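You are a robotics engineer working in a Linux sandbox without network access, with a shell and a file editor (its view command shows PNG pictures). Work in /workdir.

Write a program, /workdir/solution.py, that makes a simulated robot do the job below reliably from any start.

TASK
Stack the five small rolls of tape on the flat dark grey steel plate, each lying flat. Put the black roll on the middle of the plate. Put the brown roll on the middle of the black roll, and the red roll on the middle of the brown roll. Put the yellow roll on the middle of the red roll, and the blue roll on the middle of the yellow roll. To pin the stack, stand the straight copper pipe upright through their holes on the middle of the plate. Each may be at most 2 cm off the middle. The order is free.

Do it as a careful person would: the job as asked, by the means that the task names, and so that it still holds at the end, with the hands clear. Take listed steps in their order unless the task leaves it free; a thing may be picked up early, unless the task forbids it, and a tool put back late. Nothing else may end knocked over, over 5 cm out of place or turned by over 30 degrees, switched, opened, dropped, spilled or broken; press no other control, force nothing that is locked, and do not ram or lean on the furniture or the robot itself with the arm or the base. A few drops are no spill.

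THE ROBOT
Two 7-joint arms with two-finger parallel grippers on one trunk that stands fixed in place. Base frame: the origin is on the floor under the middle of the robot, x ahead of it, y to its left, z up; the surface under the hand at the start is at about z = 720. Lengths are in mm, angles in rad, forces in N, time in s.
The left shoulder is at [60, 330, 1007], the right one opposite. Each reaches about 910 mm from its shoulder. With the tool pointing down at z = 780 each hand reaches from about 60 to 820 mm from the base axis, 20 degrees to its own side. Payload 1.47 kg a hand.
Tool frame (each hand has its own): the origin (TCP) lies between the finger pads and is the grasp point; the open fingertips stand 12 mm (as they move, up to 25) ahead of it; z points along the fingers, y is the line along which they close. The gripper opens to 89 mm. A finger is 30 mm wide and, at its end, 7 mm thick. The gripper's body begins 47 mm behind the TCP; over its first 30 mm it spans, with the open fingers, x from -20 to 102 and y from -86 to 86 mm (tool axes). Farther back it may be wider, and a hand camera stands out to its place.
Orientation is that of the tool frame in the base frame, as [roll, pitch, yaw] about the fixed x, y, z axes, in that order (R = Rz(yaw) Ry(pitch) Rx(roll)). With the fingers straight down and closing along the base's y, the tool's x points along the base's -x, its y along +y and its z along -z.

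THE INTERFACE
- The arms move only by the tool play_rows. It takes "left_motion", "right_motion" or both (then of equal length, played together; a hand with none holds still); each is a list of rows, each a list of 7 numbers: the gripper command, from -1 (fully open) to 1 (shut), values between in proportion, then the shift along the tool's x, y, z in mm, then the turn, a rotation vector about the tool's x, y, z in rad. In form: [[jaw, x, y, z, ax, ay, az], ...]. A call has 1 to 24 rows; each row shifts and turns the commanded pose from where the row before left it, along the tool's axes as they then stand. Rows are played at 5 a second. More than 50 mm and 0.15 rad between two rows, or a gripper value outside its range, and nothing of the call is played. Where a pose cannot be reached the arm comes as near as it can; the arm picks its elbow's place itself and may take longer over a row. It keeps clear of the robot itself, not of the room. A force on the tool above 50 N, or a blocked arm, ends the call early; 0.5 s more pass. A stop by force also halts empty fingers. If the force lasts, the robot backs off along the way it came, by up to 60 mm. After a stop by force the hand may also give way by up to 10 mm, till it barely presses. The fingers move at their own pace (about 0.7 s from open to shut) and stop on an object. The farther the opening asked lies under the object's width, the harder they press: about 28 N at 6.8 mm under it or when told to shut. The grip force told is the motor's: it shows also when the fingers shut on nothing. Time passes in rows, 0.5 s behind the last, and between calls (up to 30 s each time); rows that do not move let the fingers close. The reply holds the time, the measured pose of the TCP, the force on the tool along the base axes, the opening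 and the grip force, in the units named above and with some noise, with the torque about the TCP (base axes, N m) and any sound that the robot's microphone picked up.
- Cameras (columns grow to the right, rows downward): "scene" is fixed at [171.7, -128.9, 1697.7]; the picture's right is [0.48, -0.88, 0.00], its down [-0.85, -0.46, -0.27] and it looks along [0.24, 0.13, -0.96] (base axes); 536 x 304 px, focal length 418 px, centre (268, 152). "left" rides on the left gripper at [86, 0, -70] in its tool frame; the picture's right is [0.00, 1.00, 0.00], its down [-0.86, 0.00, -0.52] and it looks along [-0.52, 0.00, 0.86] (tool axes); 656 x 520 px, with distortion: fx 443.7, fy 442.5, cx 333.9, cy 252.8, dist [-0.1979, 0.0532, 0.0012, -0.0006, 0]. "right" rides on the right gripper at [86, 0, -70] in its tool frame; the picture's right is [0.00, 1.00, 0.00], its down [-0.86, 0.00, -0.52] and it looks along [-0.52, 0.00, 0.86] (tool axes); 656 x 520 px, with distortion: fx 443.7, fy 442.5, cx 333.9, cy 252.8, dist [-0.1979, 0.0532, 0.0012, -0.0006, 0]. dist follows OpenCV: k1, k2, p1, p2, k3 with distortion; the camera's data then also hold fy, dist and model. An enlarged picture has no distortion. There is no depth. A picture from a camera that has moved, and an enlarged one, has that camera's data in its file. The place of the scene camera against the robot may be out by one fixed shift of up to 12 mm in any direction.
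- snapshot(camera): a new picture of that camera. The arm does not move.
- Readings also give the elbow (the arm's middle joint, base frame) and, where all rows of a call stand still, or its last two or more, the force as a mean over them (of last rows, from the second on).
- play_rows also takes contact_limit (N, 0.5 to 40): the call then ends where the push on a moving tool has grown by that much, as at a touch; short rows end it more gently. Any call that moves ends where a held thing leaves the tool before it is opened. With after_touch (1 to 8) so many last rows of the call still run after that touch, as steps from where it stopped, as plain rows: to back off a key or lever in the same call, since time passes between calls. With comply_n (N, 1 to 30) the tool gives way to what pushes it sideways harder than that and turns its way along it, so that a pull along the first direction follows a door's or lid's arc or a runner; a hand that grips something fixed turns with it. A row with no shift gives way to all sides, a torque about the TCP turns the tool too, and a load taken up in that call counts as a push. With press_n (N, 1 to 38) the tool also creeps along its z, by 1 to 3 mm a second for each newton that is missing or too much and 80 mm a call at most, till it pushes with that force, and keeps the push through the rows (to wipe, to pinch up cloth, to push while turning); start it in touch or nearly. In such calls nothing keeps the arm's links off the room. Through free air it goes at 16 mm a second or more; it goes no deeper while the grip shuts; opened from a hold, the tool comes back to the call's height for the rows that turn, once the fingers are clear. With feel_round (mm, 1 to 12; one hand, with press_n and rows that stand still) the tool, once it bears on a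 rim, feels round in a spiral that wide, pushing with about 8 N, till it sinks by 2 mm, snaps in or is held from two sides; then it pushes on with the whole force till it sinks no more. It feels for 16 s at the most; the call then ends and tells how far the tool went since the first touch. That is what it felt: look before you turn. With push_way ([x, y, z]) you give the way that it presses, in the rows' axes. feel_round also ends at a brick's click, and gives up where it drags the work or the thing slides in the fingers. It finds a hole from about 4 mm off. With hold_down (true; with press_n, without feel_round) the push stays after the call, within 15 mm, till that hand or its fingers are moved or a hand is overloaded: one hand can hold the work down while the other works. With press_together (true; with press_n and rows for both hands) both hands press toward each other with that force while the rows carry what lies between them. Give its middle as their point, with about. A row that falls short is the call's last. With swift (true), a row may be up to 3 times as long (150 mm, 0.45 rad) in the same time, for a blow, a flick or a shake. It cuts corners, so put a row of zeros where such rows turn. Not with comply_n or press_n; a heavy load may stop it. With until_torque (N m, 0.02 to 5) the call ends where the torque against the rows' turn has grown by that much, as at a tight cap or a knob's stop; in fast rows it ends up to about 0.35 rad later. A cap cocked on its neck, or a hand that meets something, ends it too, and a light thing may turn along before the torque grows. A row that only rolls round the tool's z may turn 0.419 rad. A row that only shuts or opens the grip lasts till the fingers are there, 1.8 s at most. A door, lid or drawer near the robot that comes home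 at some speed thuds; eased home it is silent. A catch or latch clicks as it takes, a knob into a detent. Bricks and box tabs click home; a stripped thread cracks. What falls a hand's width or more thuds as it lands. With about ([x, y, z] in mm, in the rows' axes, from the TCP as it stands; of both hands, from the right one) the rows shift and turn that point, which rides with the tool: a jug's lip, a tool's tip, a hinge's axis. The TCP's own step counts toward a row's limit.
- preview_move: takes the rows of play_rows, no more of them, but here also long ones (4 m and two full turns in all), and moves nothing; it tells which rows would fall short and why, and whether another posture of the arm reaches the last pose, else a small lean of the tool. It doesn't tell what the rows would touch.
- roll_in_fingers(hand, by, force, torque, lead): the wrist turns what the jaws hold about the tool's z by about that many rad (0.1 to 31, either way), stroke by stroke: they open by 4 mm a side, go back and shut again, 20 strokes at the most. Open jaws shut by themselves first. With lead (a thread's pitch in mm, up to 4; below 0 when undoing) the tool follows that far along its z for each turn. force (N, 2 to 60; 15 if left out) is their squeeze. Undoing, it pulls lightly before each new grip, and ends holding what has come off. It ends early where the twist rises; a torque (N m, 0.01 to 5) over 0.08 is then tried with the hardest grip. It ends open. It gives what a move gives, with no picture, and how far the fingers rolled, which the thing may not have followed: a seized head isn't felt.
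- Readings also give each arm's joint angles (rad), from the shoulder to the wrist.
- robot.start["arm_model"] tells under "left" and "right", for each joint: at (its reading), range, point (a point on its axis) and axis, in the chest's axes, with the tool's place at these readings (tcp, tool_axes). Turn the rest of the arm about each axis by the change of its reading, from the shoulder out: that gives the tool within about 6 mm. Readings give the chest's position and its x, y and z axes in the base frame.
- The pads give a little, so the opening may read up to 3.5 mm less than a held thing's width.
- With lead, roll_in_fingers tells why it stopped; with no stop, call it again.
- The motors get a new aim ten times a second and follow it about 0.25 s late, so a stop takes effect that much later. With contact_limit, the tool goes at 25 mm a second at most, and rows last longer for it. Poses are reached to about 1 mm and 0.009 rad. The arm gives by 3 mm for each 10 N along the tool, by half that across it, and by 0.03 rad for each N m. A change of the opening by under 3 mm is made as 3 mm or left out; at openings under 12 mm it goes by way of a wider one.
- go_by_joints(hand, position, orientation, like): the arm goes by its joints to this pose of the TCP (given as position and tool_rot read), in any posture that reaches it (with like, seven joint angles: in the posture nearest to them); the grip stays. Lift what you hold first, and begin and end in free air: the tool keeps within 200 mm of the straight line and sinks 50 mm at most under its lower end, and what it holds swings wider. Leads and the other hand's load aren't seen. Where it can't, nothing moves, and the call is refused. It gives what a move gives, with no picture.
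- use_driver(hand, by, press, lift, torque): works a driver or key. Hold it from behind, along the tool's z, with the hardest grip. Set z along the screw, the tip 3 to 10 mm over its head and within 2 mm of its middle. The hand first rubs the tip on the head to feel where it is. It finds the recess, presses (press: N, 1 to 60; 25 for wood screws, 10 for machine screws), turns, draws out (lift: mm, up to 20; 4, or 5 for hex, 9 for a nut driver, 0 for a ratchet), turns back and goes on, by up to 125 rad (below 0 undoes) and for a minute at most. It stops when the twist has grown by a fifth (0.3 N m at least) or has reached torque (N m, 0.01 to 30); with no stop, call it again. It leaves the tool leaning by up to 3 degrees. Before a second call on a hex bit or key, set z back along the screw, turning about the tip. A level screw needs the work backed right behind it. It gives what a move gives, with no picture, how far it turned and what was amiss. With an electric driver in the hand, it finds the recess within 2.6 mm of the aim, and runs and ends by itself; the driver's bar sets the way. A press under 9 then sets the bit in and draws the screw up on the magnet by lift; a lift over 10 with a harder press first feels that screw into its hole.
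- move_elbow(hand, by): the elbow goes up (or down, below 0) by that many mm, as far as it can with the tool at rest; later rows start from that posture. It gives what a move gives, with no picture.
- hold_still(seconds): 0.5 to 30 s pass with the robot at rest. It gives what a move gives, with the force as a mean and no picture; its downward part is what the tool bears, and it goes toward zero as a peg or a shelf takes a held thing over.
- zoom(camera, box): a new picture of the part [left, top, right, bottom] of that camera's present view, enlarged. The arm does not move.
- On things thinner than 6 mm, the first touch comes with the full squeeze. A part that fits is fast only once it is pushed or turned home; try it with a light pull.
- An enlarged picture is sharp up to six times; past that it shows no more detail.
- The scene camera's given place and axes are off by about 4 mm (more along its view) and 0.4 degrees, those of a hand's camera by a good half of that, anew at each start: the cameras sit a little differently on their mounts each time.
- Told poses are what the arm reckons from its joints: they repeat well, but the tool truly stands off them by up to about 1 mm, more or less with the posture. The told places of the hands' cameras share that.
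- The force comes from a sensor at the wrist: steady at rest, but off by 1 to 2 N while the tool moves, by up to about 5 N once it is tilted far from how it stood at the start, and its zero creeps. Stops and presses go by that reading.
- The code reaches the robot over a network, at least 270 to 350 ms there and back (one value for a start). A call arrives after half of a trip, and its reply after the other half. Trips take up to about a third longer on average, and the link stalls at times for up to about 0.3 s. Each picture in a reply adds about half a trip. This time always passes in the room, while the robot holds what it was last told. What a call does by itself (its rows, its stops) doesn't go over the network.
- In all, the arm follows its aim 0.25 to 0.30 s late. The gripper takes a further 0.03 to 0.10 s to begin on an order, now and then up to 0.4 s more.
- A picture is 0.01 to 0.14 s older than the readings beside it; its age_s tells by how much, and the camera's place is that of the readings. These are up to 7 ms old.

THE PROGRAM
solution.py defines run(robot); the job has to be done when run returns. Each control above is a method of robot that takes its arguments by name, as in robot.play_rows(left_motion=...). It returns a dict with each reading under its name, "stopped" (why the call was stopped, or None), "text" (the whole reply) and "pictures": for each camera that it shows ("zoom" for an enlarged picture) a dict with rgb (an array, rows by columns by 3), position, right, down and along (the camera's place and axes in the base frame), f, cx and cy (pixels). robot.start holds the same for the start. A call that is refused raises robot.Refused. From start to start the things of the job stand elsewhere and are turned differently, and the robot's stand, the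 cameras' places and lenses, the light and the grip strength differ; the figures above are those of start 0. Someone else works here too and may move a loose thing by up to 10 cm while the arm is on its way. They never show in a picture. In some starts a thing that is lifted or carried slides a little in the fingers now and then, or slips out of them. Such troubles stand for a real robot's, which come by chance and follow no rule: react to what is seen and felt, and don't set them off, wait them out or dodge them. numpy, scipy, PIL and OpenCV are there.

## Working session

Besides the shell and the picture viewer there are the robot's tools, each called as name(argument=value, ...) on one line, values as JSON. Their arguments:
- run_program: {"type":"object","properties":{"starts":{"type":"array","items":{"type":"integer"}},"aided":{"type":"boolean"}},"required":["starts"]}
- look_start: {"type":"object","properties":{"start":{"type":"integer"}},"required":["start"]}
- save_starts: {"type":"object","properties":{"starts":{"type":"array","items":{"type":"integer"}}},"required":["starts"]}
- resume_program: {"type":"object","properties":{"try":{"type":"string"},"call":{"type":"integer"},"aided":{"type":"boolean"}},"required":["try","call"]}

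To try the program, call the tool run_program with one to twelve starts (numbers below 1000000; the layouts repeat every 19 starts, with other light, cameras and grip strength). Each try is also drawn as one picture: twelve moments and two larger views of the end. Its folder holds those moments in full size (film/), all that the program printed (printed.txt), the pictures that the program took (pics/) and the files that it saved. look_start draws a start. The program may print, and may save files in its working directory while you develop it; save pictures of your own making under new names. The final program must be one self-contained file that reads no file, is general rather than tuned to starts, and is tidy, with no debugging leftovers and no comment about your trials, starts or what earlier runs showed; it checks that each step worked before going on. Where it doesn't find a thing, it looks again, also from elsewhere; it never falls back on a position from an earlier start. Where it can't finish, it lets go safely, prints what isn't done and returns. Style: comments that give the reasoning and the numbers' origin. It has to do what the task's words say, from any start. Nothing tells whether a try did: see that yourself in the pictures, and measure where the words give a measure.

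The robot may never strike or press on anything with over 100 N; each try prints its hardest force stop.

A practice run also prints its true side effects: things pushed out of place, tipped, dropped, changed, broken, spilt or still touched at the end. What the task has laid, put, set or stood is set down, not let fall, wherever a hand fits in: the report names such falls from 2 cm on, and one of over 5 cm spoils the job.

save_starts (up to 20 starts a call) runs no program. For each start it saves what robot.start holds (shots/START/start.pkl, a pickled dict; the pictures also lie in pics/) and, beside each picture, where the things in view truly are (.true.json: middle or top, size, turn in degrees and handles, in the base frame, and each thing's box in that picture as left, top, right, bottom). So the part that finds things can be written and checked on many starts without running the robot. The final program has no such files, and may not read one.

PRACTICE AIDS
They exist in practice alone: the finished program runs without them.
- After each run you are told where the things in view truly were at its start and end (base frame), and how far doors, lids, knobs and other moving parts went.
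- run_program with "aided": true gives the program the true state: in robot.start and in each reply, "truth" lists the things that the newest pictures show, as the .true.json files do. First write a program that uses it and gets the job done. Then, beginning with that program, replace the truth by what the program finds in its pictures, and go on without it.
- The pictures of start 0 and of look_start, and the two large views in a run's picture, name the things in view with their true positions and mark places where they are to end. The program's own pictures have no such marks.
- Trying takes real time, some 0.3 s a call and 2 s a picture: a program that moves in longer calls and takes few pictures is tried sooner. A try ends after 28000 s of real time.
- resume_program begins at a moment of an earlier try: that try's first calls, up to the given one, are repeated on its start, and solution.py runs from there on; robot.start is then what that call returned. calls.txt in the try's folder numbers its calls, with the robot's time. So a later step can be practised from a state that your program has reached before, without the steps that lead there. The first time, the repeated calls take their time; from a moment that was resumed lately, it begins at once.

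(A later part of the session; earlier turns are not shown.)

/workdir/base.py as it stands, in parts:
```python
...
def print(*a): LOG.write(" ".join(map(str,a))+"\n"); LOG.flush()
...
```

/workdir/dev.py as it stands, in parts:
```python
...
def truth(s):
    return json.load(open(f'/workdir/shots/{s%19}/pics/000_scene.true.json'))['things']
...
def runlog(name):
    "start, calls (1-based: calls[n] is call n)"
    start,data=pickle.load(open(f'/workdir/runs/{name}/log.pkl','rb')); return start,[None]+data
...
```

```bash
cd /workdir && cat src/f_job.py
```

```text
# ------------------------------------------------------------------------------------------- the job

# Survey stations: the camera's x and y, and the tool's azimuth in degrees. Each hand covers its half
# of the bench; the two azimuths let the calibration tell a shifted camera from a shifted roll.
STATIONS = {"right": ((420, -350, -40), (660, -380, -40), (660, -130, 40), (420, -120, 40)),
            "left": ((420, 50, -40), (660, 30, -40), (660, 270, 40), (420, 280, 40))}
STATION_SHIFTS = ((0, 0), (35, 60), (-35, -60))  # a repeated survey looks from elsewhere
STEREO_STEPS = ((0, 0), (43, 25), (43, -25))  # a station's three views, ahead and aside: 50 mm apart
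SURVEY_HEIGHT = 1130.0  # of the camera; the fingers then pass 60 mm over a spray can
PARK_HEIGHT = 1060.0  # a change of posture may sink 50 mm from there
PIPE_HOVER = 30.0  # the pipe is lined up with its lower end this far over the stack
LOOK_RISE = 45.0  # the last look at a thing is taken this far over its grasp
SURVEYS = 7


def roll_grasp(top, azimuth, lean):
    """The pose that holds a roll with this upper face, the pads ending 2 mm over what it lies on."""
    return top + UP * (2 + pad_drop(2 * ROLL_RADIUS, lean) - ROLL_HEIGHT), tool_axes(azimuth, lean)


def over_seat(position, axes):
    """A pose behind and above a roll's place, from which the camera sees that place past the held roll."""
    return position - 55 * heading(azimuth_of(axes)) + LOOK_RISE * UP, axes


def pipe_grasp(pipe, way, lean):
    """The pose that takes the lying pipe by one end; way leads from that end to the other.

    A quarter turn about the closing line then stands the pipe up. Only its last 30 mm stay over the
    stack, so the pads may cover 27.5 of them."""
    upright = lean - np.copysign(np.pi / 2, lean)
    position = pipe["centre"] - way * (PIPE_LENGTH / 2 + pad_drop(2 * PIPE_RADIUS, upright) - 27.5)
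    position[2] = TABLE + 1.5 + pad_drop(2 * PIPE_RADIUS, lean)
    return position, tool_axes(bearing(way * np.sign(lean)), lean), upright


def other(hand):
    return HANDS[1 - HANDS.index(hand)]


class Job:
    def __init__(self, robot):
        self.robot, self.arms, self.bench = robot, Arms(robot), Bench()
        self.held = None  # the hand, the thing's name and width, its skin in tool axes, and where it came from
        self.misses = []  # hands and poses that met something or were out of reach

    # -- looking

    def look(self, hand):
        view = View(self.robot.snapshot(camera=hand)["pictures"][hand], hand)
        view.correct(self.bench.calibration.error[hand])
        view.mask_fingers(self.arms.width(hand))
        return view

    def survey(self, number):
        self.rise()
        for hand in HANDS:
            self.ease(hand)
        stations = []
        for index in range(4):
            views = {hand: [] for hand in HANDS}
            for ahead, aside in STEREO_STEPS:
                paths = {}
                for hand in HANDS:
                    x, y, degrees = STATIONS[hand][index]
                    axes = tool_axes(np.radians(degrees), LOOK_DOWN)
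                    eye = (np.append(np.add((x, y), STATION_SHIFTS[number % 3]), SURVEY_HEIGHT)
                           + ahead * heading(np.radians(degrees)) + aside * axes[:, 1])
                    paths[hand] = self.arms.sweep(hand, eye - axes @ CAMERA_AT, axes)
                if not self.arms.play(paths):
                    for hand, path in paths.items():
                        self.arms.change_posture(hand, *path[-1])
                for hand in HANDS:
                    views[hand].append(self.look(hand))
            stations += views.values()
        self.bench.take_stock(stations, untouched=number == 0)

    def sight_roll(self, view, colour):
        """The roll of this colour at or near its known place, or None."""
        known = self.bench.rolls[colour]
        rings = [fit_ring(view, known, reach=5.0)]
        if not (rings[0] and rings[0]["colour"] == colour and abs(rings[0]["excess"]) < 1.2):
            rings = find_rings(view, known[2], known, 140.0)
        ring = next((ring for ring in rings if ring["colour"] == colour), None)
        if ring:
            self.bench.note(ring)
        return ring

    # -- choosing poses

    def rate(self, hand, poses, shape, obstacles):
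        """How good these poses are for a hand: room first, then an easy wrist. None if they won't do."""
        arms, worst = self.arms, np.inf
        rest = arms.bones(other(hand), *self.parking(other(hand)))
        for position, axes in poses:
            twist = abs(wrap(azimuth_of(axes) - arms.outward(hand, position)))
            if not arms.reaches(hand, position, axes) or twist > np.radians(152):
                return None
            skin = arms.skin(hand, position, axes, shape)
            room = obstacles.clearance(skin)
            over = position + UP * max(obstacles.lift_needed(skin), LOOK_RISE)
            if room < -8 or not arms.reaches(hand, over, axes) or gap(arms.bones(hand, position, axes), rest) < 150:
                return None
            misses = sum(hand == who and np.linalg.norm(position - where) < 30
                         and Rot.from_matrix(axes.T @ how).magnitude() < 0.4 for who, where, how in self.misses)
            # A stretched arm holds its pose less well, and has nothing in hand for corrections.
            stretch = np.linalg.norm(arms.wrist(hand, position, axes) - arms.shoulder[hand])
            worst = min(worst, min(room, 15) + 0.2 * room - 2 * twist - max(stretch - 580, 0) / 15 - 25 * misses)
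        return worst

    def best_azimuth(self, hand, place, poses_at, shape, obstacles):
        """The best rating, and its azimuth, of the poses that a function gives for each azimuth."""
        azimuths = self.arms.outward(hand, place) + np.radians(np.arange(-150, 151, 10))
        rated = [(self.rate(hand, poses_at(azimuth), shape, obstacles), azimuth) for azimuth in azimuths]
        return max(((score, azimuth) for score, azimuth in rated if score is not None), default=(-np.inf, None))

    def plan_roll(self, colour, place):
        """Hand, lean and the two azimuths for carrying a roll to a place. One lean for both keeps it level."""
        bench, shape = self.bench, hand_points(ROLL_OPENING)
        top, goal = bench.rolls[colour], place + ROLL_HEIGHT * UP
        under = [name for name in bench.stack_parts() if top[2] > seat(0) + 9 and apart(top, bench.plate["centre"]) < 20]
        at_pick, at_place = bench.obstacles(colour, *under), bench.obstacles(colour, *bench.stack_parts())
        plans = []
        for hand, degrees in itertools.product(HANDS, (20, 10, 30, 0, 38)):
            lean = np.radians(degrees)
            pick, pick_azimuth = self.best_azimuth(hand, top, lambda a: [roll_grasp(top, a, lean)], shape, at_pick)
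            put, put_azimuth = self.best_azimuth(
                hand, goal, lambda a: [roll_grasp(goal, a, lean), over_seat(*roll_grasp(goal, a, lean))], shape, at_place)
            # At about 20 degrees the camera has the roll in the middle of its picture.
            score = pick + put - abs(degrees - 20) / 8 - apart(top, self.arms.shoulder[hand]) / 150
            plans.append((score, hand, lean, pick_azimuth, put_azimuth))
        score, *plan = max(plans, key=lambda plan: plan[0])
        if score == -np.inf:
            raise Setback(f"no hand can get at the {colour} roll")
        return plan

    def plan_pipe(self):
        """Hand, end and lean for taking the pipe, the tool's axes at the hole, and the onlooker's pose."""
        bench, shape = self.bench, hand_points(PIPE_OPENING)
        at_pick, at_hole, hole = bench.obstacles("pipe"), bench.obstacles("pipe", *bench.stack_parts()), bench.stack_top()
        plans = []
        # A small lean lays the longest stretch of the pipe between the pads. Below 0 it leaves the
        # fingers pointing outward after the quarter turn, with no twist of the wrist.
        for hand, sign, degrees in itertools.product(HANDS, (1, -1), (-22, -15, -30, 22, 35, 50)):
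            way = sign * bench.pipe["axis"]
            position, axes, upright = pipe_grasp(bench.pipe, way, np.radians(degrees))
            pick = self.rate(hand, [(position, axes)], shape, at_pick)
            if pick is None:
                continue
            tip = axes.T @ (bench.pipe["centre"] + way * PIPE_LENGTH / 2 - position)
            # Fingers that point back toward the shoulder would bend the wrist to its limit.
            for skew in np.radians(np.arange(-75, 76, 15)):
                turned = tool_axes(self.arms.outward(hand, hole) + skew + np.pi * (upright < 0), upright)
                poses = [(np.append(hole[:2], z) - turned @ tip, turned) for z in (seat(0), seat(5) + PIPE_HOVER)]
                put = self.rate(hand, poses, shape, at_hole)
                if put is not None:
                    plans.append((pick + put - abs(skew) - abs(degrees + 22) / 12, hand, way, degrees, poses))
        for _, hand, way, degrees, poses in sorted(plans, key=lambda plan: -plan[0]):
            bones = np.concatenate([self.arms.bones(hand, *pose) for pose in poses])
            onlooker = self.plan_onlooker(other(hand), poses[0][1][:, 1], bones)
            if onlooker:
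                return hand, way, np.radians(degrees), poses[0][1], onlooker
        raise Setback("no hand can get at the pipe")

    def plan_onlooker(self, hand, line, bones):
        """A pose that looks at the stack's top from the side, along a line, clear of the other arm's bones."""
        shape, obstacles, plans = hand_points(FULL_OPENING), self.bench.obstacles(), []
        for side, skew, rise, flipped in itertools.product((1, -1), (0, 12, -12, 24, -24), (44, 36, 52), (0, 1)):
            toward = bearing(side * line) + np.radians(skew)
            slant = np.radians(90 - rise)
            # From 320 mm away the picture holds the hole and the whole pipe, at 0.7 mm a pixel.
            eye = self.bench.stack_top() + 50 * UP + 320 * (heading(toward) * np.sin(slant) + UP * np.cos(slant))
            axes = tool_axes(toward + np.pi, LOOK_DOWN + slant) if flipped else tool_axes(toward, LOOK_DOWN - slant)
            position = eye - axes @ CAMERA_AT
            score = self.rate(hand, [(position, axes)], shape, obstacles)
            if score is not None and gap(self.arms.bones(hand, position, axes), bones) > 150:
                plans.append((score - abs(skew) / 4 - abs(rise - 44) / 8, position, axes))
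        return max(plans, key=lambda plan: plan[0])[1:] if plans else None

    # -- moving

    def parking(self, hand):
        return np.array([440.0, self.arms.shoulder[hand][1], PARK_HEIGHT]), tool_axes(0.0, LOOK_DOWN)

    def rise(self):
        """Straight up with both hands, over everything that may stand on the bench."""
        self.arms.play({hand: [(np.append(position[:2], max(position[2], PARK_HEIGHT)), axes)]
                        for hand, (position, axes) in self.arms.aim.items()})

    def park(self, hand):
        position, axes = self.parking(hand)
        if np.linalg.norm(self.arms.aim[hand][0] - position) > 10:
            self.travel(hand, position, axes)

    def ease(self, hand):
        """Bring a strained arm back into an easy posture, high over the bench."""
        if self.arms.strained(hand):
            self.park(hand)
            self.arms.change_posture(hand, *self.parking(hand))

    def make_way(self, hand):
        self.park(other(hand))
        self.ease(hand)

    def travel(self, hand, position, axes):
        """Go up as far as the clutter asks, across, and down; the way down is felt for where room is short."""
        arms, obstacles = self.arms, self.bench.obstacles()
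        shape = hand_points(arms.width(hand))
        if self.held and self.held["hand"] == hand:
            shape = np.concatenate([shape, self.held["skin"]])
        poses = arms.sweep(hand, position, axes)
        need = [at[2] + max(obstacles.lift_needed(arms.skin(hand, at, turn, shape)), 0) for at, turn in poses]
        need = ndimage.maximum_filter1d(need, 3)
        heights = np.minimum(np.maximum.accumulate(need), np.maximum.accumulate(need[::-1])[::-1])
        path = [(np.append(at[:2], z), turn) for (at, turn), z in zip(poses, heights)]
        # The arm lags behind its rows and would cut the two corners, so each gets a row at rest.
        path = path[:1] + path + path[-1:]
        tight = obstacles.clearance(arms.skin(hand, position, axes, shape)) < 15
        arrived = arms.play({hand: path if tight else path + [(position, axes)]})
        self.check_hold()
        if not arrived and not arms.reading["stopped"]:
            arms.shift(hand, UP * max(heights.max() + 50 - arms.aim[hand][0][2], 0))
            arrived = arms.change_posture(hand, np.append(position[:2], heights.max() + 50), axes)
            tight = True
        if arrived and tight:
            arrived = arms.play({hand: [(position, axes)]}, 5.0, touch=7.0)
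        self.check_hold()
        if not arrived:
            self.misses.append((hand, position, axes))
            raise Setback(f"the {hand} hand didn't get to {np.round(position)}: {arms.reading['stopped']}")

    def lower(self, hand, depth, step):
        """Go straight down by depth at most, till something is touched; returns how far is left."""
        floor = self.arms.pose(hand)[0][2] - depth
        self.arms.shift(hand, -depth * UP, step, touch=4.0)  # twice the sensor's error in motion
        return self.arms.pose(hand)[0][2] - floor

    def line_up(self, hand, position, axes, within=0.7):
        """Bring the tool onto a pose near by; one move alone may end 1.5 mm off."""
        for _ in range(3):
            now, now_axes = self.arms.pose(hand)
            if np.linalg.norm(now - position) < within and Rot.from_matrix(now_axes.T @ axes).magnitude() < within / 70:
                break
            self.arms.trim(hand, position, axes)
        self.check_hold()

    def check_hold(self):
        # The pads give by up to 3.5 mm.
        if self.held and abs(self.arms.width(self.held["hand"]) - self.held["width"] + 1.5) > 4.5:
            raise Setback(f"the {self.held['name']} isn't held as it should be")

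    def take(self, hand, name, width, position, axes, skin):
        """Go down round a thing and shut. Returns False, with the hand raised again, if that failed."""
        arms = self.arms
        self.line_up(hand, np.append(position[:2], arms.pose(hand)[0][2]), axes, 1.2)
        left = self.lower(hand, arms.pose(hand)[0][2] - position[2], 5.0)
        opening = arms.opening[hand]
        if left < 3:
            self.line_up(hand, position, axes, 1.6)
            arms.grip(hand, 0)
            if abs(arms.width(hand) - width + 1.5) < 4.5:
                at, turn = arms.pose(hand)
                self.held = dict(hand=hand, name=name, width=width, skin=(skin - at) @ turn, home=(at, turn),
                                 opening=opening)
                return True
            arms.grip(hand, opening)
        self.misses.append((hand, position, axes))
        arms.shift(hand, LOOK_RISE * UP)
        return False

    def release(self):
        hand = self.held["hand"]
        self.arms.grip(hand, self.held["opening"])
        self.held = None
        self.arms.shift(hand, (LOOK_RISE + 10) * UP, 15.0)

    def let_go(self):
        """After a setback: lay what is still held where it came from, or else down where the hand is."""
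        if self.held and self.arms.width(self.held["hand"]) > 10:
            hand, (home, axes) = self.held["hand"], self.held["home"]
            self.held["width"] = self.arms.width(hand)
            try:
                self.travel(hand, home + LOOK_RISE * UP, axes)
            except Setback as trouble:
                print("While laying it back:", trouble)
            if self.arms.width(hand) > 10:
                self.lower(hand, self.arms.pose(hand)[0][2] - TABLE - 15, 3.0)
        if self.held:
            self.release()
        self.rise()
        for hand in HANDS:
            self.arms.grip(hand, FULL_OPENING)

    # -- the rolls

    def pick_roll(self, colour, place):
        """Take a roll so that it can be put on a place; returns the hand, and azimuth and lean for there."""
        arms, bench = self.arms, self.bench
        for _ in range(5):
            hand, lean, azimuth, put_azimuth = self.plan_roll(colour, place)
            self.make_way(hand)
            arms.opening[hand] = ROLL_OPENING
            planned = bench.rolls[colour]
            position, axes = roll_grasp(planned, azimuth, lean)
            self.travel(hand, position + LOOK_RISE * UP, axes)
            ring = self.sight_roll(self.look(hand), colour)
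            if not ring:  # from this much higher the picture reaches over 100 mm to all sides
                arms.shift(hand, 150 * UP)
                if not self.sight_roll(self.look(hand), colour):
                    raise Setback(f"the {colour} roll is no longer where it was")
            elif apart(ring["centre"], planned) < 6:
                top = ring["centre"]
                skin = rod_points(top, top - ROLL_HEIGHT * UP, ROLL_RADIUS)
                if self.take(hand, colour + " roll", 2 * ROLL_RADIUS, *roll_grasp(top, azimuth, lean), skin):
                    at, turn = arms.pose(hand)
                    self.held["ring"] = turn.T @ (top - at), turn.T @ UP
                    del bench.rolls[colour]
                    return hand, put_azimuth, lean
        raise Setback(f"the {colour} roll couldn't be taken")

    def measure_held_roll(self, view):
        """Find how the roll sits in the fingers now; returns by how much its middle has moved in them."""
        at, axes = self.arms.pose(self.held["hand"])
        middle, normal = self.held["ring"]
        for ahead, sag in itertools.product((0, 6, -6), (0, 6, 12)):
            guess = at + axes @ middle + ahead * heading(azimuth_of(axes)) - sag * UP
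            ring = fit_ring(view, guess, axes @ normal, reach=5.0, free=True)
            if ring and ring["support"] > 0.6:
                self.held["ring"] = axes.T @ (ring["centre"] - at), axes.T @ ring["axis"]
                return np.linalg.norm(self.held["ring"][0] - middle)
        raise Setback(f"the {self.held['name']} can't be made out in the fingers")

    def pose_for_roll(self, place, axes):
        """The pose, near these axes, in which the held roll lies flat on a place."""
        middle, normal = self.held["ring"]
        if angle_between(axes @ normal, UP) > 0.025:  # less than that lays itself flat
            axes = turn_onto(axes @ normal, UP) @ axes
        return place + ROLL_HEIGHT * UP - axes @ middle, axes

    def set_roll_down(self, hand, colour, place, axes):
        """From over a place: line up, check the hold once more, touch down, let go and measure the result."""
        arms = self.arms
        for _ in range(4):
            position, axes = self.pose_for_roll(place, axes)
            over = np.append(position[:2], max(arms.aim[hand][0][2], position[2] + 5))
            arms.play({hand: [(over, axes), (over, axes), (position + 5 * UP, axes)]}, 15.0)
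            self.line_up(hand, position + 5 * UP, axes)
            if self.measure_held_roll(self.look(hand)) < 0.8:
                break
        left = self.lower(hand, 10.0, 1.0)
        self.check_hold()
        if not 0.3 < left < 9:  # the touch is due after 5 mm, give or take the measuring errors
            raise Setback(f"the {colour} roll didn't touch down where it should")
        self.release()
        self.bench.rolls[colour] = place + ROLL_HEIGHT * UP
        self.bench.moves[colour] += 1
        ring = self.sight_roll(self.look(hand), colour)
        if not ring or abs(ring["excess"]) > 0.6:
            raise Setback(f"the {colour} roll doesn't lie flat where it was put")
        return level(ring["centre"] - place)

    def sight_seat(self, view):
        """Check on the plate or the stack's top roll."""
        bench = self.bench
        if bench.stacked:
            if not self.sight_roll(view, ORDER[bench.stacked - 1]):
                raise Setback("the stack is no longer where it was")
        elif not plate_in_place(view, bench.plate):
            raise Setback("the plate is no longer where it was")

    def stack_next(self):
        bench, colour = self.bench, ORDER[self.bench.stacked]
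        for _ in range(3):
            hand, azimuth, lean = self.pick_roll(colour, bench.stack_top())
            position, axes = over_seat(*roll_grasp(bench.stack_top() + ROLL_HEIGHT * UP, azimuth, lean))
            # The plate's holes lie wide apart, so it's looked at from higher up than a roll.
            self.travel(hand, position + (0 if bench.stacked else 40) * UP, axes)
            view = self.look(hand)
            self.sight_seat(view)
            self.measure_held_roll(view)
            offset = self.set_roll_down(hand, colour, bench.stack_top(), axes)
            # The holes leave the pipe 4 mm on each side; the rolls may use up 1.8 of them.
            if np.linalg.norm(offset) < 1.8:
                break
        if np.linalg.norm(offset) > 3:
            raise Setback(f"the {colour} roll won't lie on the middle")
        bench.offsets[colour] = offset
        bench.stacked += 1

    def set_aside(self, colour):
        """Move a roll that is in the way to a free spot on the bench top."""
        spot = self.bench.free_spot(self.bench.rolls[colour])
        hand, azimuth, lean = self.pick_roll(colour, spot)
        position, axes = roll_grasp(spot + ROLL_HEIGHT * UP, azimuth, lean)
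        self.travel(hand, position + LOOK_RISE * UP, axes)
        self.measure_held_roll(self.look(hand))
        self.set_roll_down(hand, colour, spot, axes)

    def clear_seat(self):
        """Take away, from the top down, whatever rolls lie where the next one is to go."""
        bench = self.bench
        for colour in sorted(bench.rolls, key=lambda colour: -bench.rolls[colour][2]):
            if colour not in ORDER[:bench.stacked + 1] and apart(bench.rolls[colour], bench.stack_top()) < 70:
                self.set_aside(colour)

    # -- the pipe

    def pick_pipe(self):
        """Take the pipe by an end; returns the hand, its axes at the hole, and the onlooker's pose."""
        arms, bench = self.arms, self.bench
        for _ in range(5):
            hand, way, lean, turned, onlooker = self.plan_pipe()
            self.make_way(hand)
            self.ease(other(hand))
            arms.opening[hand] = PIPE_OPENING
            planned = bench.pipe
            # From 200 mm over the pipe, and a little ahead of it, both ends show past the fingers.
            axes = tool_axes(bearing(way * np.sign(lean)), np.radians(15))
            self.travel(hand, planned["centre"] + 200 * UP + 30 * heading(azimuth_of(axes)) - axes @ CAMERA_AT, axes)
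            pipe = fit_lying_pipe(self.look(hand), planned["centre"], planned["axis"])
            if not pipe:
                arms.shift(hand, 180 * UP)
                found = find_pipes(self.look(hand), planned["centre"], 200.0)
                if not found:
                    raise Setback("the pipe is no longer where it was")
                bench.pipe = found[0]
                continue
            bench.pipe = pipe
            way = pipe["axis"] * np.sign(pipe["axis"] @ way)
            position, axes, _ = pipe_grasp(pipe, way, lean)
            self.travel(hand, position + LOOK_RISE * UP, axes)
            ends = [pipe["centre"] + sign * way * PIPE_LENGTH / 2 for sign in (-1, 1)]
            if self.take(hand, "pipe", 2 * PIPE_RADIUS, position, axes, rod_points(*ends, PIPE_RADIUS)):
                at, turn = arms.pose(hand)
                self.held["pipe"] = turn.T @ (pipe["centre"] - at), turn.T @ way
                bench.pipe = None
                return hand, turned, onlooker
        raise Setback("the pipe couldn't be taken")

    def pose_for_pipe(self, tip, axes):
        """The pose, near these axes, in which the held pipe hangs plumb with its lower end at a point."""
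        middle, way = self.held["pipe"]
        axes = turn_onto(axes @ way, -UP) @ axes
        return tip - axes @ (middle + way * PIPE_LENGTH / 2), axes

    def measure_held_pipe(self, view, reach):
        """Find how the pipe hangs, in the onlooker's view. The pads fix it along their closing line."""
        at, axes = self.arms.pose(self.held["hand"])
        top = self.bench.rolls[ORDER[-1]]
        ring = fit_ring(view, top, reach=5.0)
        if not ring or apart(ring["centre"], top) > 5:
            raise Setback("the stack is no longer where it was")
        # Shifting the view sideways till the top roll is where it is known to be cancels the view's error.
        aside = unit(np.cross(UP, top - view.position))
        view.position = view.position + aside * ((top - ring["centre"]) @ aside)
        middle, way = self.held["pipe"]
        centre, axis = at + axes @ middle, axes @ way
        for window in (reach, 3.0):
            sides = fit_pipe_sides(view, centre, axis, span=(-25.0, 56.0), reach=window)  # under the fingers
            if not sides:
                raise Setback("the pipe can't be made out in the fingers")
            centre, axis = meet_plane(view, *sides, at, axes[:, 1])
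        centre = centre + axis * (fit_pipe_end(view, centre, axis) or 0.0)
        self.held["pipe"] = axes.T @ (centre - at), axes.T @ axis
        return centre + axis * PIPE_LENGTH / 2, axis

    def pin(self):
        arms, bench = self.arms, self.bench
        hand, axes, onlooker = self.pick_pipe()
        # The way down is widest between the rolls that lie farthest off the axis.
        offsets = np.array([bench.offsets[colour] for colour in ORDER])
        hole = bench.stack_top() + (offsets.min(0) + offsets.max(0)) / 2
        self.travel(hand, *self.pose_for_pipe(hole + PIPE_HOVER * UP, axes))
        self.travel(other(hand), *onlooker)
        for _ in range(4):
            for count in range(5):
                position, axes = self.pose_for_pipe(hole + PIPE_HOVER * UP, axes)
                arms.play({hand: [(position, axes)]}, 20.0)
                self.line_up(hand, position, axes)
                tip, way = self.measure_held_pipe(self.look(other(hand)), 6.0 if count else 20.0)
                if apart(tip, hole) < 1.2 and angle_between(way, -UP) < 0.015:
                    break
            hover = arms.aim[hand]
            # The last 6 mm, and as much again for errors, go slowly. A touch before them is a rim.
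            if self.lower(hand, tip[2] - seat(0) - 6, 4.0) < 2.5 and self.lower(hand, 12.0, 1.0) > 0.5:
                break
            self.check_hold()
            arms.play({hand: [hover]}, 10.0)
        else:
            raise Setback("the pipe won't go down through the holes")
        self.check_hold()
        self.release()
        bench.pinned = pipe_stands_out(self.look(other(hand)), hole)
        if not bench.pinned:
            raise Setback("the pipe doesn't show over the stack")

    def look_for_pin(self):
        """With no pipe on the bench, see from the side whether it stands in the stack."""
        for hand in HANDS:
            self.make_way(hand)
            line = self.bench.stack_top() - self.arms.shoulder[hand]
            onlooker = self.plan_onlooker(hand, line, self.arms.bones(other(hand), *self.parking(other(hand))))
            if onlooker and not self.bench.pinned:
                self.travel(hand, *onlooker)
                self.bench.pinned = pipe_stands_out(self.look(hand), self.bench.stack_top())

    # -- the whole

    def missing(self):
        bench = self.bench
        return (["plate"] * (not bench.plate) + ["pipe"] * (not bench.pipe)
                + [colour + " roll" for colour in ORDER if colour not in bench.rolls])

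    def work(self):
        """Do as much as the things that were found allow."""
        bench = self.bench
        while bench.plate and bench.stacked < 5 and ORDER[bench.stacked] in bench.rolls:
            self.clear_seat()
            self.stack_next()
        if bench.stacked == 5:
            self.pin() if bench.pipe else self.look_for_pin()
        if not bench.pinned:
            raise Setback("not found: " + ", ".join(self.missing()))


def run(robot):
    job = Job(robot)
    for number in range(SURVEYS):
        try:
            job.survey(number)
            job.work()
            break
        except (Setback, robot.Refused) as trouble:
            print("Setback:", trouble)
            job.let_go()
    job.rise()
    bench = job.bench
    undone = [f"the {colour} roll isn't stacked" for colour in ORDER[bench.stacked:]]
    undone += ["the pipe isn't standing in the stack"] * (not bench.pinned)
    print("Not done: " + "; ".join(undone) if undone else "Done: five rolls stacked and pinned.")
```

```bash
cd /workdir && cat dev.py devtail.py build.sh edit.py && ls runs && ls runs/006_start3 && cat runs/006_start3/dbg.txt | tail -80
```

```text
import glob,pickle,json,time,sys
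exec(''.join(open(f).read()+'\n\n' for f in sorted(glob.glob('/workdir/src/*.py'))))
def survey(s):
    L=pickle.load(open(f'/workdir/runs/003_start{s}/log.pkl','rb')); V={'left':[],'right':[]}
    for n,t,r in L:
        if n=='snapshot':
            (h,p),=r['pictures'].items(); v=View(p,h); v.mask_fingers(89); V[h].append(v)
    return V
def truth(s):
    return json.load(open(f'/workdir/shots/{s%19}/pics/000_scene.true.json'))['things']
def showmap(H):
    h=H[50:240,40:330][::-1,::-1]
    im=cv2.applyColorMap(np.clip((h-700)/270*255,0,255).astype('u1'),cv2.COLORMAP_TURBO); im[h==0]=128
    return cv2.resize(im,None,fx=2.2,fy=2.2,interpolation=cv2.INTER_NEAREST)
def runlog(name):
    "start, calls (1-based: calls[n] is call n)"
    start,data=pickle.load(open(f'/workdir/runs/{name}/log.pkl','rb')); return start,[None]+data
def picture(calls,n):
    (h,p),=calls[n][2]['pictures'].items(); return p,h
def reading(calls,n):
    while 'left_position' not in calls[n][2]: n-=1
    return calls[n][2]
def grid(ims,name,cols=2,scale=1):
    ims=[cv2.resize(np.ascontiguousarray(i[:,:,:3]),None,fx=scale,fy=scale,interpolation=cv2.INTER_AREA) for i in ims]
    while len(ims)%cols: ims.append(ims[0]*0)
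    cv2.imwrite('/workdir/pics/'+name+'.png',np.vstack([np.hstack(ims[k:k+cols]) for k in range(0,len(ims),cols)])[:,:,::-1])


# ---- development wrapper
import pickle as _pk, time as _time, traceback as _tb
_LOG = open("dbg.txt", "w"); _DATA = []
def _f(x):
    if isinstance(x, np.ndarray):
        if x.shape == (3, 3): return "az%.0f/lean%.0f" % (np.degrees(azimuth_of(x)), np.degrees(np.arcsin(np.clip(x[2, 0], -1, 1))))
        return str(np.round(x, 2 if np.abs(x).max() < 3 else 1).tolist()) if x.size < 9 else "arr"
    if isinstance(x, (float, np.floating)): return "%.2f" % x
    if isinstance(x, (tuple, list)): return "(" + ", ".join(map(_f, x)) + ")"
    if isinstance(x, dict): return "{" + ", ".join(k + ":" + _f(v) for k, v in x.items() if k not in ("view", "skin", "home")) + "}"
    if isinstance(x, (View, Obstacles)): return "."
    return str(x)
def _log(*a): _LOG.write(" ".join(map(_f, a)) + "\n"); _LOG.flush()
class _Proxy:
    def __init__(s, r): s._r = r; s.start = r.start; s.Refused = r.Refused; s.n = 0; s.npic = 0; s.truth = r.start.get("truth"); s.t = 0
    def __getattr__(s, name):
        def call(**k):
            r = getattr(s._r, name)(**k); s.n += 1
            if r.get("truth"): s.truth = r["truth"]
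            s.t = r.get("t", s.t)
            if name == "snapshot":
                s.npic += 1
                if abs(r["pictures"][k["camera"]]["position"][2] - 1130) > 5: _log("   pic", s.npic, "call", s.n, k["camera"])
            if r.get("stopped"): _log("   STOP call", s.n, str(r["stopped"])[:75])
            if "out of reach" in r.get("text", ""): _log("   SHORT call", s.n, [l[:200] for l in r["text"].split("\n") if "out of reach" in l])
            _DATA.append((name, k, r)); return r
        return call
_STATE = dict(surveys=0)
def _wrap(cls, name, after=None):
    fn = getattr(cls, name)
    def w(self, *a, **k):
        if name == "survey": _STATE["surveys"] += 1
        try: r = fn(self, *a, **k)
        except Setback as e: _log(" !", name, a, "->", e); raise
        _log("%5.0f" % _STATE["robot"].t, name, a, "->", r, *(after(self, *a) if after else ())); return r
    setattr(cls, name, w)
def _truth(kind):
    return [(t["centre"], t.get("tilt")) for t in _STATE["robot"].truth or [] if kind in t["name"]]
def _near(kind, p):
    T = _truth(kind)
    if not T: return ""
    c, tilt = min(T, key=lambda t: np.linalg.norm(np.array(t[0]) - p)); return "TRUE", np.array(c), tilt
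def _heldring(s, v):
    at, ax = s.arms.pose(s.held["hand"]); m, n = s.held["ring"]
    return "mid", m, "tilt", np.degrees(angle_between(ax @ n, UP)), "world", at + ax @ m - 9 * UP, _near("insul", at + ax @ m), "w", s.arms.width(s.held["hand"])
_wrap(Job, "survey", lambda s, n: (s.bench.rolls, s.bench.plate, s.bench.pipe, s.bench.stacked, {h: s.bench.calibration.error[h] * [1, 1, 1, 57, 57, 57, 100, 1] for h in HANDS}))
_wrap(Job, "travel", lambda s, h, *a: ("j", np.array(s.arms.reading[h + "_joint angles"]), "elbow", round(s.arms.reading[h + "_elbow"][2])))
_wrap(Job, "sight_roll", lambda s, v, c: _near("insul", s.bench.rolls[c]))
_wrap(Job, "measure_held_roll", _heldring)
_wrap(Job, "measure_held_pipe", lambda s, v, *a: (s.held["pipe"], _near("joint", s.arms.pose(s.held["hand"])[0])))
for _n in ("plan_roll", "plan_pipe", "lower", "take", "set_roll_down", "let_go"): _wrap(Job, _n)
_wrap(Arms, "change_posture", lambda s, h, *a: ("j", np.array(s.reading[h + "_joint angles"]), np.array(s.reading[h + "_elbow"])))
_run = run
def run(robot):
    p = _STATE["robot"] = _Proxy(robot)
    try: _run(p)
    except Exception: _log(_tb.format_exc()); print(_tb.format_exc()[-600:])
    finally: _log("end", p.t, "calls", p.n, "pics", p.npic); _pk.dump((robot.start, _DATA), open("log.pkl", "wb"))
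#!/bin/bash
cd /workdir
python3 - "$1" <<'PY'
import glob,sys
s='\n\n'.join(open(f).read() for f in sorted(glob.glob('src/*.py')))
if sys.argv[1]=='dev': s+=open('devtail.py').read()
open('solution.py','w').write(s)
compile(s,'solution.py','exec'); print(len(s.splitlines()),'lines')
PY
def edit(p,*pairs):
    s=open(p).read()
    for a,b in pairs:
        if isinstance(a,tuple):
            i=s.index(a[0]); j=s.index(a[1],i) if a[1] else len(s); s=s[:i]+b+s[j:]
        else:
            assert s.count(a)==1,(p,a,s.count(a)); s=s.replace(a,b)
    open(p,'w').write(s)
002_start0
003_start10
003_start12
003_start17
003_start4
003_start5
003_start9
004_start4
005_start17
005_start4
005_start9
006_start0
006_start12
006_start17
006_start18
006_start3
006_start9
calls.txt
dbg.txt
film
film.png
log.pkl
pics
printed.txt
solution.py
   pic 34 call 72 right
  157 sight_roll (., red) -> {centre:[383.9, -224.5, 738.2], axis:[0.0, 0.0, 1.0], radius:17.92, excess:-0.07, support:1.00, colour:red} TRUE [385.0, -225.0, 729.0] 0
  162 lower (right, 44.05, 5.00) -> 0.45
  164 take (right, red roll, 58.00, [383.9, -224.5, 747.1], az18/lean20, arr) -> True
  169 travel (right, [619.4, -107.2, 840.5], az22/lean20) -> None j [1.38, 0.8, -1.13, 1.94, 1.14, 0.72, -0.72] elbow 1195
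   pic 35 call 77 right
  169 sight_roll (., brown) -> {centre:[670.7, -85.9, 768.4], axis:[0.0, 0.0, 1.0], radius:17.93, excess:-0.07, support:1.00, colour:brown} TRUE [672.0, -87.0, 759.0] 0
  169 measure_held_roll (.) -> 0.49 mid [-2.2, -0.8, 9.1] tilt 0.97 world [617.4, -105.8, 820.7] (TRUE, [618.0, -106.0, 821.0], 0) w 57.50
   pic 36 call 81 right
  175 measure_held_roll (.) -> 0.57 mid [-1.8, -0.9, 8.9] tilt 0.91 world [671.2, -86.4, 783.1] (TRUE, [672.0, -87.0, 783.0], 0) w 57.50
   STOP call 82 stopped in row 10 (right hand): the force on the tool changed by as much as
  178 lower (right, 10.00, 1.00) -> 5.20
   pic 37 call 85 right
  182 sight_roll (., red) -> {centre:[671.0, -86.3, 786.6], axis:[0.0, 0.0, 1.0], radius:18.01, excess:0.01, support:1.00, colour:red} TRUE [672.0, -87.0, 778.0] 0
  182 set_roll_down (right, red, [670.7, -86.7, 768.4], az22/lean20) -> [0.39, 0.4, 0.0]
  182 plan_roll (yellow, [670.7, -86.7, 786.6]) -> (left, 0.35, -0.40, -0.60)
  187 travel (right, [440.0, -329.9, 1060.0], az0/lean31) -> None j [2.23, 1.01, -2.49, 2.55, 0.87, 1.05, -0.66] elbow 1198
  192 travel (left, [619.0, 91.1, 792.1], az-23/lean20) -> None j [2.78, -0.74, -2.33, 1.92, -1.04, 0.52, 0.7] elbow 1200
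   pic 38 call 88 left
  192 sight_roll (., yellow) -> {centre:[618.7, 91.3, 738.2], axis:[0.0, 0.0, 1.0], radius:17.76, excess:-0.10, support:1.00, colour:yellow} TRUE [620.0, 91.0, 729.0] 0
  197 lower (left, 46.05, 5.00) -> 0.05
  199 take (left, yellow roll, 58.00, [618.7, 91.3, 747.1], az-23/lean20, arr) -> True
  203 travel (left, [625.2, -55.7, 858.7], az-34/lean20) -> None j [3.0, -0.9, -2.1, 1.6, -1.0, 0.8, 0.6] elbow 1164
   pic 39 call 93 left
  203 sight_roll (., red) -> {centre:[671.3, -86.2, 786.6], axis:[0.0, 0.0, 1.0], radius:17.91, excess:0.05, support:1.00, colour:red} TRUE [672.0, -87.0, 778.0] 0
  203 measure_held_roll (.) -> 0.63 mid [-3.1, 0.0, 8.8] tilt 0.62 world [624.5, -57.3, 840.8] (TRUE, [626.0, -58.0, 841.0], 0) w 58.00
   pic 40 call 96 left
  207 measure_held_roll (.) -> 0.60 mid [-3.1, 0.3, 9.3] tilt 0.63 world [670.9, -87.0, 800.1] (TRUE, [672.0, -87.0, 800.0], 0) w 58.00
   STOP call 97 stopped in row 10 (left hand): the force on the tool changed by as much as 
  211 lower (left, 10.00, 1.00) -> 5.60
   pic 41 call 100 left
  214 sight_roll (., yellow) -> {centre:[670.9, -87.2, 804.8], axis:[0.0, 0.0, 1.0], radius:17.79, excess:-0.07, support:0.96, colour:yellow} TRUE [672.0, -88.0, 796.0] 0
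  214 set_roll_down (left, yellow, [671.0, -86.6, 786.6], az-34/lean20) -> [-0.06, -0.57, 0.0]
  214 plan_roll (blue, [671.0, -86.6, 804.8]) -> (right, 0.35, 0.36, 0.38)
   SHORT call 101 (left hand out of reach, approached as far as the arm can: row 1 (row 1: joint 1 at its end (1 is at the shoulder); short by 10.0 mm and 0.0 rad))
   SHORT call 102 (left hand out of reach, approached as far as the arm can: row 1 (row 1: joint 1 at its end (1 is at the shoulder); short by 28.0 mm and 0.0 rad))
   STOP call 103 stopped (left hand): the force on the tool passed its limit at 71 N (the re
  219 change_posture (left, [440.0, 330.1, 1110.0], az0/lean31) -> False j [2.84, -1.38, -1.43, 1.31, -1.54, 1.34, 0.53] [348.9, 366.1, 1070.1]
 ! travel (left, [440.0, 330.1, 1060.0], az0/lean31) -> the left hand didn't get to [ 440.  330. 1060.]: stopped (left hand): the force on the tool passed its limit at 71 N (the readings are from after the stop); the commanded pose is now the measured one
   STOP call 104 stopped in row 4 (left hand): the force on the tool passed its limit at 50 
  224 let_go () -> None
   SHORT call 107 (left hand out of reach, approached as far as the arm can: row 2 (row 2: joint 1 at its end (1 is at the shoulder); short by 27.0 mm and 0.0 rad))
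  230 travel (left, [440.0, 330.1, 1060.0], az0/lean31) -> None j [1.37, -1.35, -0.76, 2.49, -1.19, 1.5, 0.88] elbow 1109
  232 change_posture (left, [440.0, 330.1, 1060.0], az0/lean31) -> True j [0.77, -0.92, -0.58, 2.57, -0.74, 0.96, 0.56] [-70.1, 495.0, 1218.0]
  238 change_posture (right, [440.0, -329.9, 1060.0], az0/lean31) -> True j [0.77, -0.93, -0.58, 2.57, -0.74, 0.96, 0.57] [-69.9, -495.1, 1218.0]
  282 survey (1) -> None {yellow:[671.1, -87.0, 804.8], blue:[468.2, -177.0, 738.2], black:[670.6, -86.2, 750.2], brown:[670.1, -85.8, 768.4], red:[670.4, -86.2, 786.6]} {centre:[670.0, -86.6, 732.0], turn:1.64, score:3.88} {centre:[394.3, 69.7, 731.0], axis:[1.0, 0.0, 0.0]} 4 {left:[-1.35, 0.64, -1.32, -0.02, 0.02, -0.09, 0.2, 0.15], right:[2.3, 3.1, -3.2, 0.1, 0.1, -0.2, 0.5, 0.5]}
  282 plan_roll (blue, [671.2, -86.4, 804.8]) -> (right, 0.35, 0.36, 1.08)
  316 travel (left, [440.0, 330.1, 1060.0], az0/lean31) -> None j [2.65, 0.82, -2.74, 2.59, 0.5, 0.82, -0.39] elbow 1242
  320 travel (right, [468.2, -177.0, 792.1], az21/lean20) -> None j [0.2, 0.13, 0.12, 2.66, -0.2, 0.01, 0.16] elbow 1291
   pic 66 call 149 right
  320 sight_roll (., blue) -> {centre:[468.0, -177.2, 738.2], axis:[0.0, 0.0, 1.0], radius:17.97, excess:-0.02, support:1.00, colour:blue} TRUE [469.0, -178.0, 729.0] 0
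  324 lower (right, 42.75, 5.00) -> 0.85
  326 take (right, blue roll, 58.00, [468.0, -177.2, 747.1], az21/lean20, arr) -> True
  329 travel (right, [645.1, -134.8, 876.9], az62/lean20) -> None j [-0.34, 0.53, 0.68, 1.83, -0.12, 0.64, -0.76] elbow 1239
   pic 67 call 153 right
  329 sight_roll (., yellow) -> {centre:[671.2, -86.9, 804.8], axis:[0.0, 0.0, 1.0], radius:17.94, excess:-0.05, support:0.99, colour:yellow} TRUE [672.0, -88.0, 796.0] 0
  329 measure_held_roll (.) -> 0.80 mid [-2.5, -0.5, 9.3] tilt 0.75 world [645.1, -134.7, 856.5] (TRUE, [646.0, -135.0, 856.0], 0) w 58.00
   pic 68 call 157 right
  335 measure_held_roll (.) -> 0.31 mid [-2.6, -0.3, 9.5] tilt 0.20 world [671.4, -86.1, 819.1] (TRUE, [672.0, -86.0, 819.0], 0) w 58.00
   STOP call 158 stopped in row 9 (right hand): the force on the tool changed by as much as 
  338 lower (right, 10.00, 1.00) -> 5.50
   pic 69 call 161 right
  342 sight_roll (., blue) -> {centre:[671.6, -85.9, 823.0], axis:[0.0, 0.0, 1.0], radius:18.00, excess:0.00, support:1.00, colour:blue} TRUE [672.0, -86.0, 814.0] 0
  342 set_roll_down (right, blue, [671.3, -86.4, 804.8], az62/lean20) -> [0.29, 0.5, 0.0]
  342 plan_pipe () -> (right, [1.0, 0.0, 0.0], -0.38, az22/lean68, ([604.2, 82.1, 995.7], az-68/lean77))
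  347 change_posture (left, [440.0, 330.1, 1060.0], az0/lean31) -> True j [0.76, -0.93, -0.58, 2.57, -0.74, 0.95, 0.57] [-71.1, 495.1, 1216.9]
  354 travel (right, [429.2, 69.7, 841.1], az-180/lean15) -> None j [-0.01, 0.81, 1.0, 1.65, -0.49, 1.22, -2.04] elbow 1189
   pic 70 call 164 right
  358 travel (right, [339.1, 70.4, 795.3], az-180/lean-22) -> None j [0.22, 0.42, 0.86, 2.26, -1.13, 0.72, -1.22] elbow 1260
  360 lower (right, 44.40, 5.00) -> -0.60
  362 take (right, pipe, 22.00, [339.1, 70.4, 750.3], az-180/lean-22, arr) -> True
  371 travel (right, [654.0, -93.0, 967.9], az22/lean68) -> None j [-0.52, 0.77, 1.22, 2.22, 0.53, -0.86, -1.0] elbow 1205
  375 travel (left, [604.2, 82.1, 995.7], az-68/lean77) -> None j [2.04, -1.56, -1.62, 2.17, -1.02, 0.21, -0.58] elbow 1007
   pic 71 call 172 left
  377 measure_held_pipe (., 20.00) -> ([671.3, -86.2, 854.1], [-0.0, -0.0, -1.0]) ([-42.6, -0.0, 38.0], [-0.93, 0.0, 0.38]) (TRUE, [671.0, -86.0, 914.0], 0)
  385 lower (right, 116.12, 4.00) -> -0.98
   STOP call 175 stopped in row 9 (right hand): the force on the tool changed by as much as 
  388 lower (right, 12.00, 1.00) -> 8.00
   pic 72 call 178 left
end 394.00 calls 179 pics 72
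```

```bash
cd /workdir && cat > /tmp/a.py <<'E'
exec(open('/workdir/dev.py').read())
start,calls=runlog('006_start3')
for n in range(98,108):
    nm,k,r=calls[n]
    print(n,nm,{a:(len(b) if isinstance(b,list) and isinstance(b[0],list) else b) for a,b in k.items()})
    if 'left_position' in r: print('   ',r['t'],r['left_position'],r['left_tool_rot'],r['left_contact_force'],r['left_wrist_torque'],r['left_joint angles'],r['left_elbow'],'|',r['stopped'])
print(calls[103][2]['text'])
print(calls[104][2]['text'])
print(json.dumps(start['arm_model']['left']))
for t in truth(3): print({k:t[k] for k in t if k in('name','centre','top','size','middle')})
E
python3 /tmp/a.py; ls runs/006_start3/film; cat runs/006_start3/printed.txt
```

```text
98 play_rows {'left_motion': 1}
    212.2 [670.6, -86.8, 814.4] [-3.14, -0.351, -0.601] [-0.1, -0.1, 0.2] [0.01, 0.0, 0.0] [3.053, -1.499, -1.621, 1.218, -1.67, 1.246, 0.559] [356.1, 303.9, 1024.9] | None
99 play_rows {'left_motion': 5}
    214.1 [670.7, -86.6, 870.0] [-3.14, -0.351, -0.601] [-0.3, 0.2, -0.1] [-0.02, -0.04, -0.01] [3.061, -1.421, -1.576, 1.196, -1.607, 1.318, 0.536] [353.0, 301.1, 1051.0] | None
100 snapshot {'camera': 'left'}
101 play_rows {'left_motion': 20}
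    216.3 [670.7, -86.8, 871.6] [-3.14, -0.351, -0.601] [0.1, 0.1, -0.2] [-0.02, 0.01, -0.01] [3.061, -1.442, -1.541, 1.194, -1.639, 1.342, 0.534] [354.0, 301.0, 1047.0] | None
102 play_rows {'left_motion': 7}
    217.5 [671.4, -84.7, 883.0] [-3.14, -0.351, -0.592] [-0.3, 0.1, 0.0] [-0.01, -0.06, 0.01] [3.063, -1.422, -1.532, 1.187, -1.627, 1.358, 0.536] [353.0, 301.0, 1051.9] | None
103 go_by_joints {'hand': 'left', 'position': [440.0, 330.1, 1110.0], 'like': [0.9, -0.7, -0.8, 2.5, -0.6, 0.8, 0.3], 'orientation': [3.141592653589793, -0.541052068118242, 0.0]}
    219.3 [694.3, -15.0, 951.2] [3.03, -0.421, -0.487] [-0.1, 0.0, -1.6] [0.01, 0.07, 0.08] [2.838, -1.381, -1.428, 1.312, -1.541, 1.337, 0.529] [348.9, 366.1, 1070.1] | stopped (left hand): the force on the tool passed its limit at 71 N (the readings are from after the stop); the commanded pose is now the measured one
104 play_rows {'left_motion': 4, 'right_motion': 4}
    221.1 [689.4, -16.6, 991.0] [3.052, -0.283, -0.525] [1.8, 0.7, -5.1] [0.1, 0.45, 0.05] [3.021, -1.271, -1.44, 1.007, -1.407, 1.543, 0.391] [342.0, 312.0, 1100.1] | stopped in row 4 (left hand): the force on the tool passed its limit at 50 N (the readings are from after the stop); the commanded pose is now the measured one
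105 play_rows {'left_motion': 1}
    222.4 [687.7, -19.8, 996.1] [3.044, -0.304, -0.53] [-1.4, 0.9, -2.2] [0.0, -0.03, 0.05] [3.004, -1.271, -1.429, 1.035, -1.407, 1.525, 0.398] [342.0, 316.1, 1100.9] | None
106 play_rows {'right_motion': 1}
    223.8 [687.7, -19.9, 996.1] [3.044, -0.302, -0.529] [-0.8, 1.2, -2.1] [-0.04, 0.03, 0.03] [3.004, -1.271, -1.429, 1.035, -1.407, 1.525, 0.398] [342.0, 316.1, 1100.9] | None
107 play_rows {'left_motion': 3, 'right_motion': 3}
    225.3 [686.4, -18.2, 1039.4] [3.042, -0.314, -0.524] [-2.1, 2.0, 0.5] [-0.24, -0.28, 0.06] [3.047, -1.114, -1.59, 0.935, -1.199, 1.494, 0.346] [327.0, 301.8, 1135.0] | None
t: 219.3
left_position: [694.3, -15.0, 951.2]
left_tool_rot: [3.03, -0.421, -0.487]
left_contact_force: [-0.1, 0.0, -1.6]
left_wrist_torque: [0.01, 0.07, 0.08]
left_gripper_width: 75.2
left_grip_force: 0.0
left_joint angles: [2.838, -1.381, -1.428, 1.312, -1.541, 1.337, 0.529]
left_elbow: [348.9, 366.1, 1070.1]
right_position: [439.7, -329.6, 1059.8]
right_tool_rot: [-3.14, -0.543, 0.0]
right_contact_force: [0.1, 0.3, -1.9]
right_wrist_torque: [-0.05, -0.13, -0.04]
right_gripper_width: 74.8
right_grip_force: 0.0
right_joint angles: [2.232, 1.009, -2.487, 2.553, 0.867, 1.054, -0.66]
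right_elbow: [-54.0, -132.1, 1198.1]
chest position: [0.1, 0.0, 1006.9]
chest axes: [[1.0, 0.0001, 0.0], [-0.0001, 1.0, 0.0002], [0.0, -0.0002, 1.0]]
stops so far: 1, the hardest at 71 N
stopped (left hand): the force on the tool passed its limit at 71 N (the readings are from after the stop); the commanded pose is now the measured one
t: 221.1
left_position: [689.4, -16.6, 991.0]
left_tool_rot: [3.052, -0.283, -0.525]
left_contact_force: [1.8, 0.7, -5.1]
left_wrist_torque: [0.1, 0.45, 0.05]
left_gripper_width: 75.2
left_grip_force: 0.0
left_joint angles: [3.021, -1.271, -1.44, 1.007, -1.407, 1.543, 0.391]
left_elbow: [342.0, 312.0, 1100.1]
right_position: [440.0, -328.3, 1060.6]
right_tool_rot: [-3.142, -0.545, 0.002]
right_contact_force: [0.5, 0.3, -1.4]
right_wrist_torque: [-0.06, -0.05, -0.02]
right_gripper_width: 74.8
right_grip_force: 0.1
right_joint angles: [2.234, 1.011, -2.485, 2.552, 0.867, 1.052, -0.658]
right_elbow: [-54.0, -132.1, 1198.1]
left joints allow a turn about the tool's z of: [3.316, -2.618]
right joints allow a turn about the tool's z of: [4.014, -2.967]
chest position: [0.3, 0.2, 1006.9]
chest axes: [[1.0, 0.0001, -0.0003], [-0.0001, 1.0, 0.0], [0.0003, 0.0, 1.0]]
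stops so far: 2, the hardest at 71 N
stopped in row 4 (left hand): the force on the tool passed its limit at 50 N (the readings are from after the stop); the commanded pose is now the measured one
{"at": [0.47421, -0.03543, 0.08133, 1.97676, 0.00279, 1.20079, -2.58728], "range": [[-3.05433, 3.05433], [-2.02458, 2.05949], [-3.05433, 3.05433], [-0.05236, 3.15905], [-3.05433, 3.05433], [-1.65806, 3.10669], [-3.05433, 3.05433]], "point": [[60.0, 330.0, 0.0], [60.0, 330.0, 0.0], [50.7, 334.7, 292.8], [95.3, 307.1, 294.7], [390.5, 124.0, 242.9], [390.5, 124.0, 242.9], [455.1, 84.1, 145.9]], "axis": [[0.0, 0.0, -1.0], [0.4566, 0.8897, 0.0], [0.0316, -0.0162, -0.9994], [0.5274, 0.8496, 0.0029], [-0.7925, 0.4907, 0.3621], [0.5265, 0.8502, 0.0003], [0.0002, -0.0005, 1.0]], "slides": [false, false, false, false, false, false, false], "tcp": [455.1, 84.2, -3.9], "tool_axes": [[-1.0, 0.0002, 0.0002], [0.0002, 1.0, 0.0005], [-0.0002, 0.0005, -1.0]]}
{'name': 'insulating tape', 'centre': [395.0, -350.0, 729.0], 'size': [58.0, 58.0, 18.0]}
{'name': 'steel wall plate', 'centre': [671.0, -87.0, 726.0], 'size': [140.0, 120.0, 12.0]}
{'name': 'insulating tape', 'centre': [708.0, 141.0, 729.0], 'size': [58.0, 58.0, 18.0]}
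{'name': 'insulating tape', 'centre': [385.0, -225.0, 729.0], 'size': [58.0, 58.0, 18.0]}
{'name': 'insulating tape', 'centre': [620.0, 91.0, 729.0], 'size': [58.0, 58.0, 18.0]}
{'name': 'insulating tape', 'centre': [469.0, -178.0, 729.0], 'size': [58.0, 58.0, 18.0]}
{'name': 'copper joint', 'centre': [393.0, 70.0, 731.0], 'size': [22.0, 22.0, 120.0]}
{'name': 'additive bottle', 'centre': [449.0, -471.0, 805.0], 'size': [102.0, 62.0, 171.0]}
{'name': 'duct tape', 'centre': [480.0, -20.0, 743.0], 'size': [80.0, 80.0, 45.0]}
{'name': 'large brass nipple', 'centre': [420.0, 245.0, 745.0], 'size': [35.0, 35.0, 50.0]}
{'name': 'brass elbow', 'centre': [395.0, -70.0, 735.0], 'size': [57.0, 57.0, 30.0]}
{'name': 'large waste socket', 'centre': [570.0, 270.0, 768.0], 'size': [52.0, 52.0, 95.0]}
{'name': 'medium brass nipple', 'centre': [480.0, 270.0, 740.0], 'size': [27.0, 27.0, 40.0]}
{'name': 'large brass nipple', 'centre': [400.0, 290.0, 745.0], 'size': [35.0, 35.0, 50.0]}
{'name': 'medium brass nipple', 'centre': [460.0, 320.0, 740.0], 'size': [27.0, 27.0, 40.0]}
{'name': 'large brass nipple', 'centre': [390.0, 335.0, 745.0], 'size': [35.0, 35.0, 50.0]}
00_0s.png
01_21s.png
02_42s.png
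03_90s.png
04_109s.png
05_137s.png
06_153s.png
07_182s.png
08_214s.png
09_257s.png
10_334s.png
11_394s.png
Setback: the left hand didn't get to [ 440.  330. 1060.]: stopped (left hand): the force on the tool passed its limit at 71 N (the readings are from after the stop); the commanded pose is now the measured one
Done: five rolls stacked and pinned.
```

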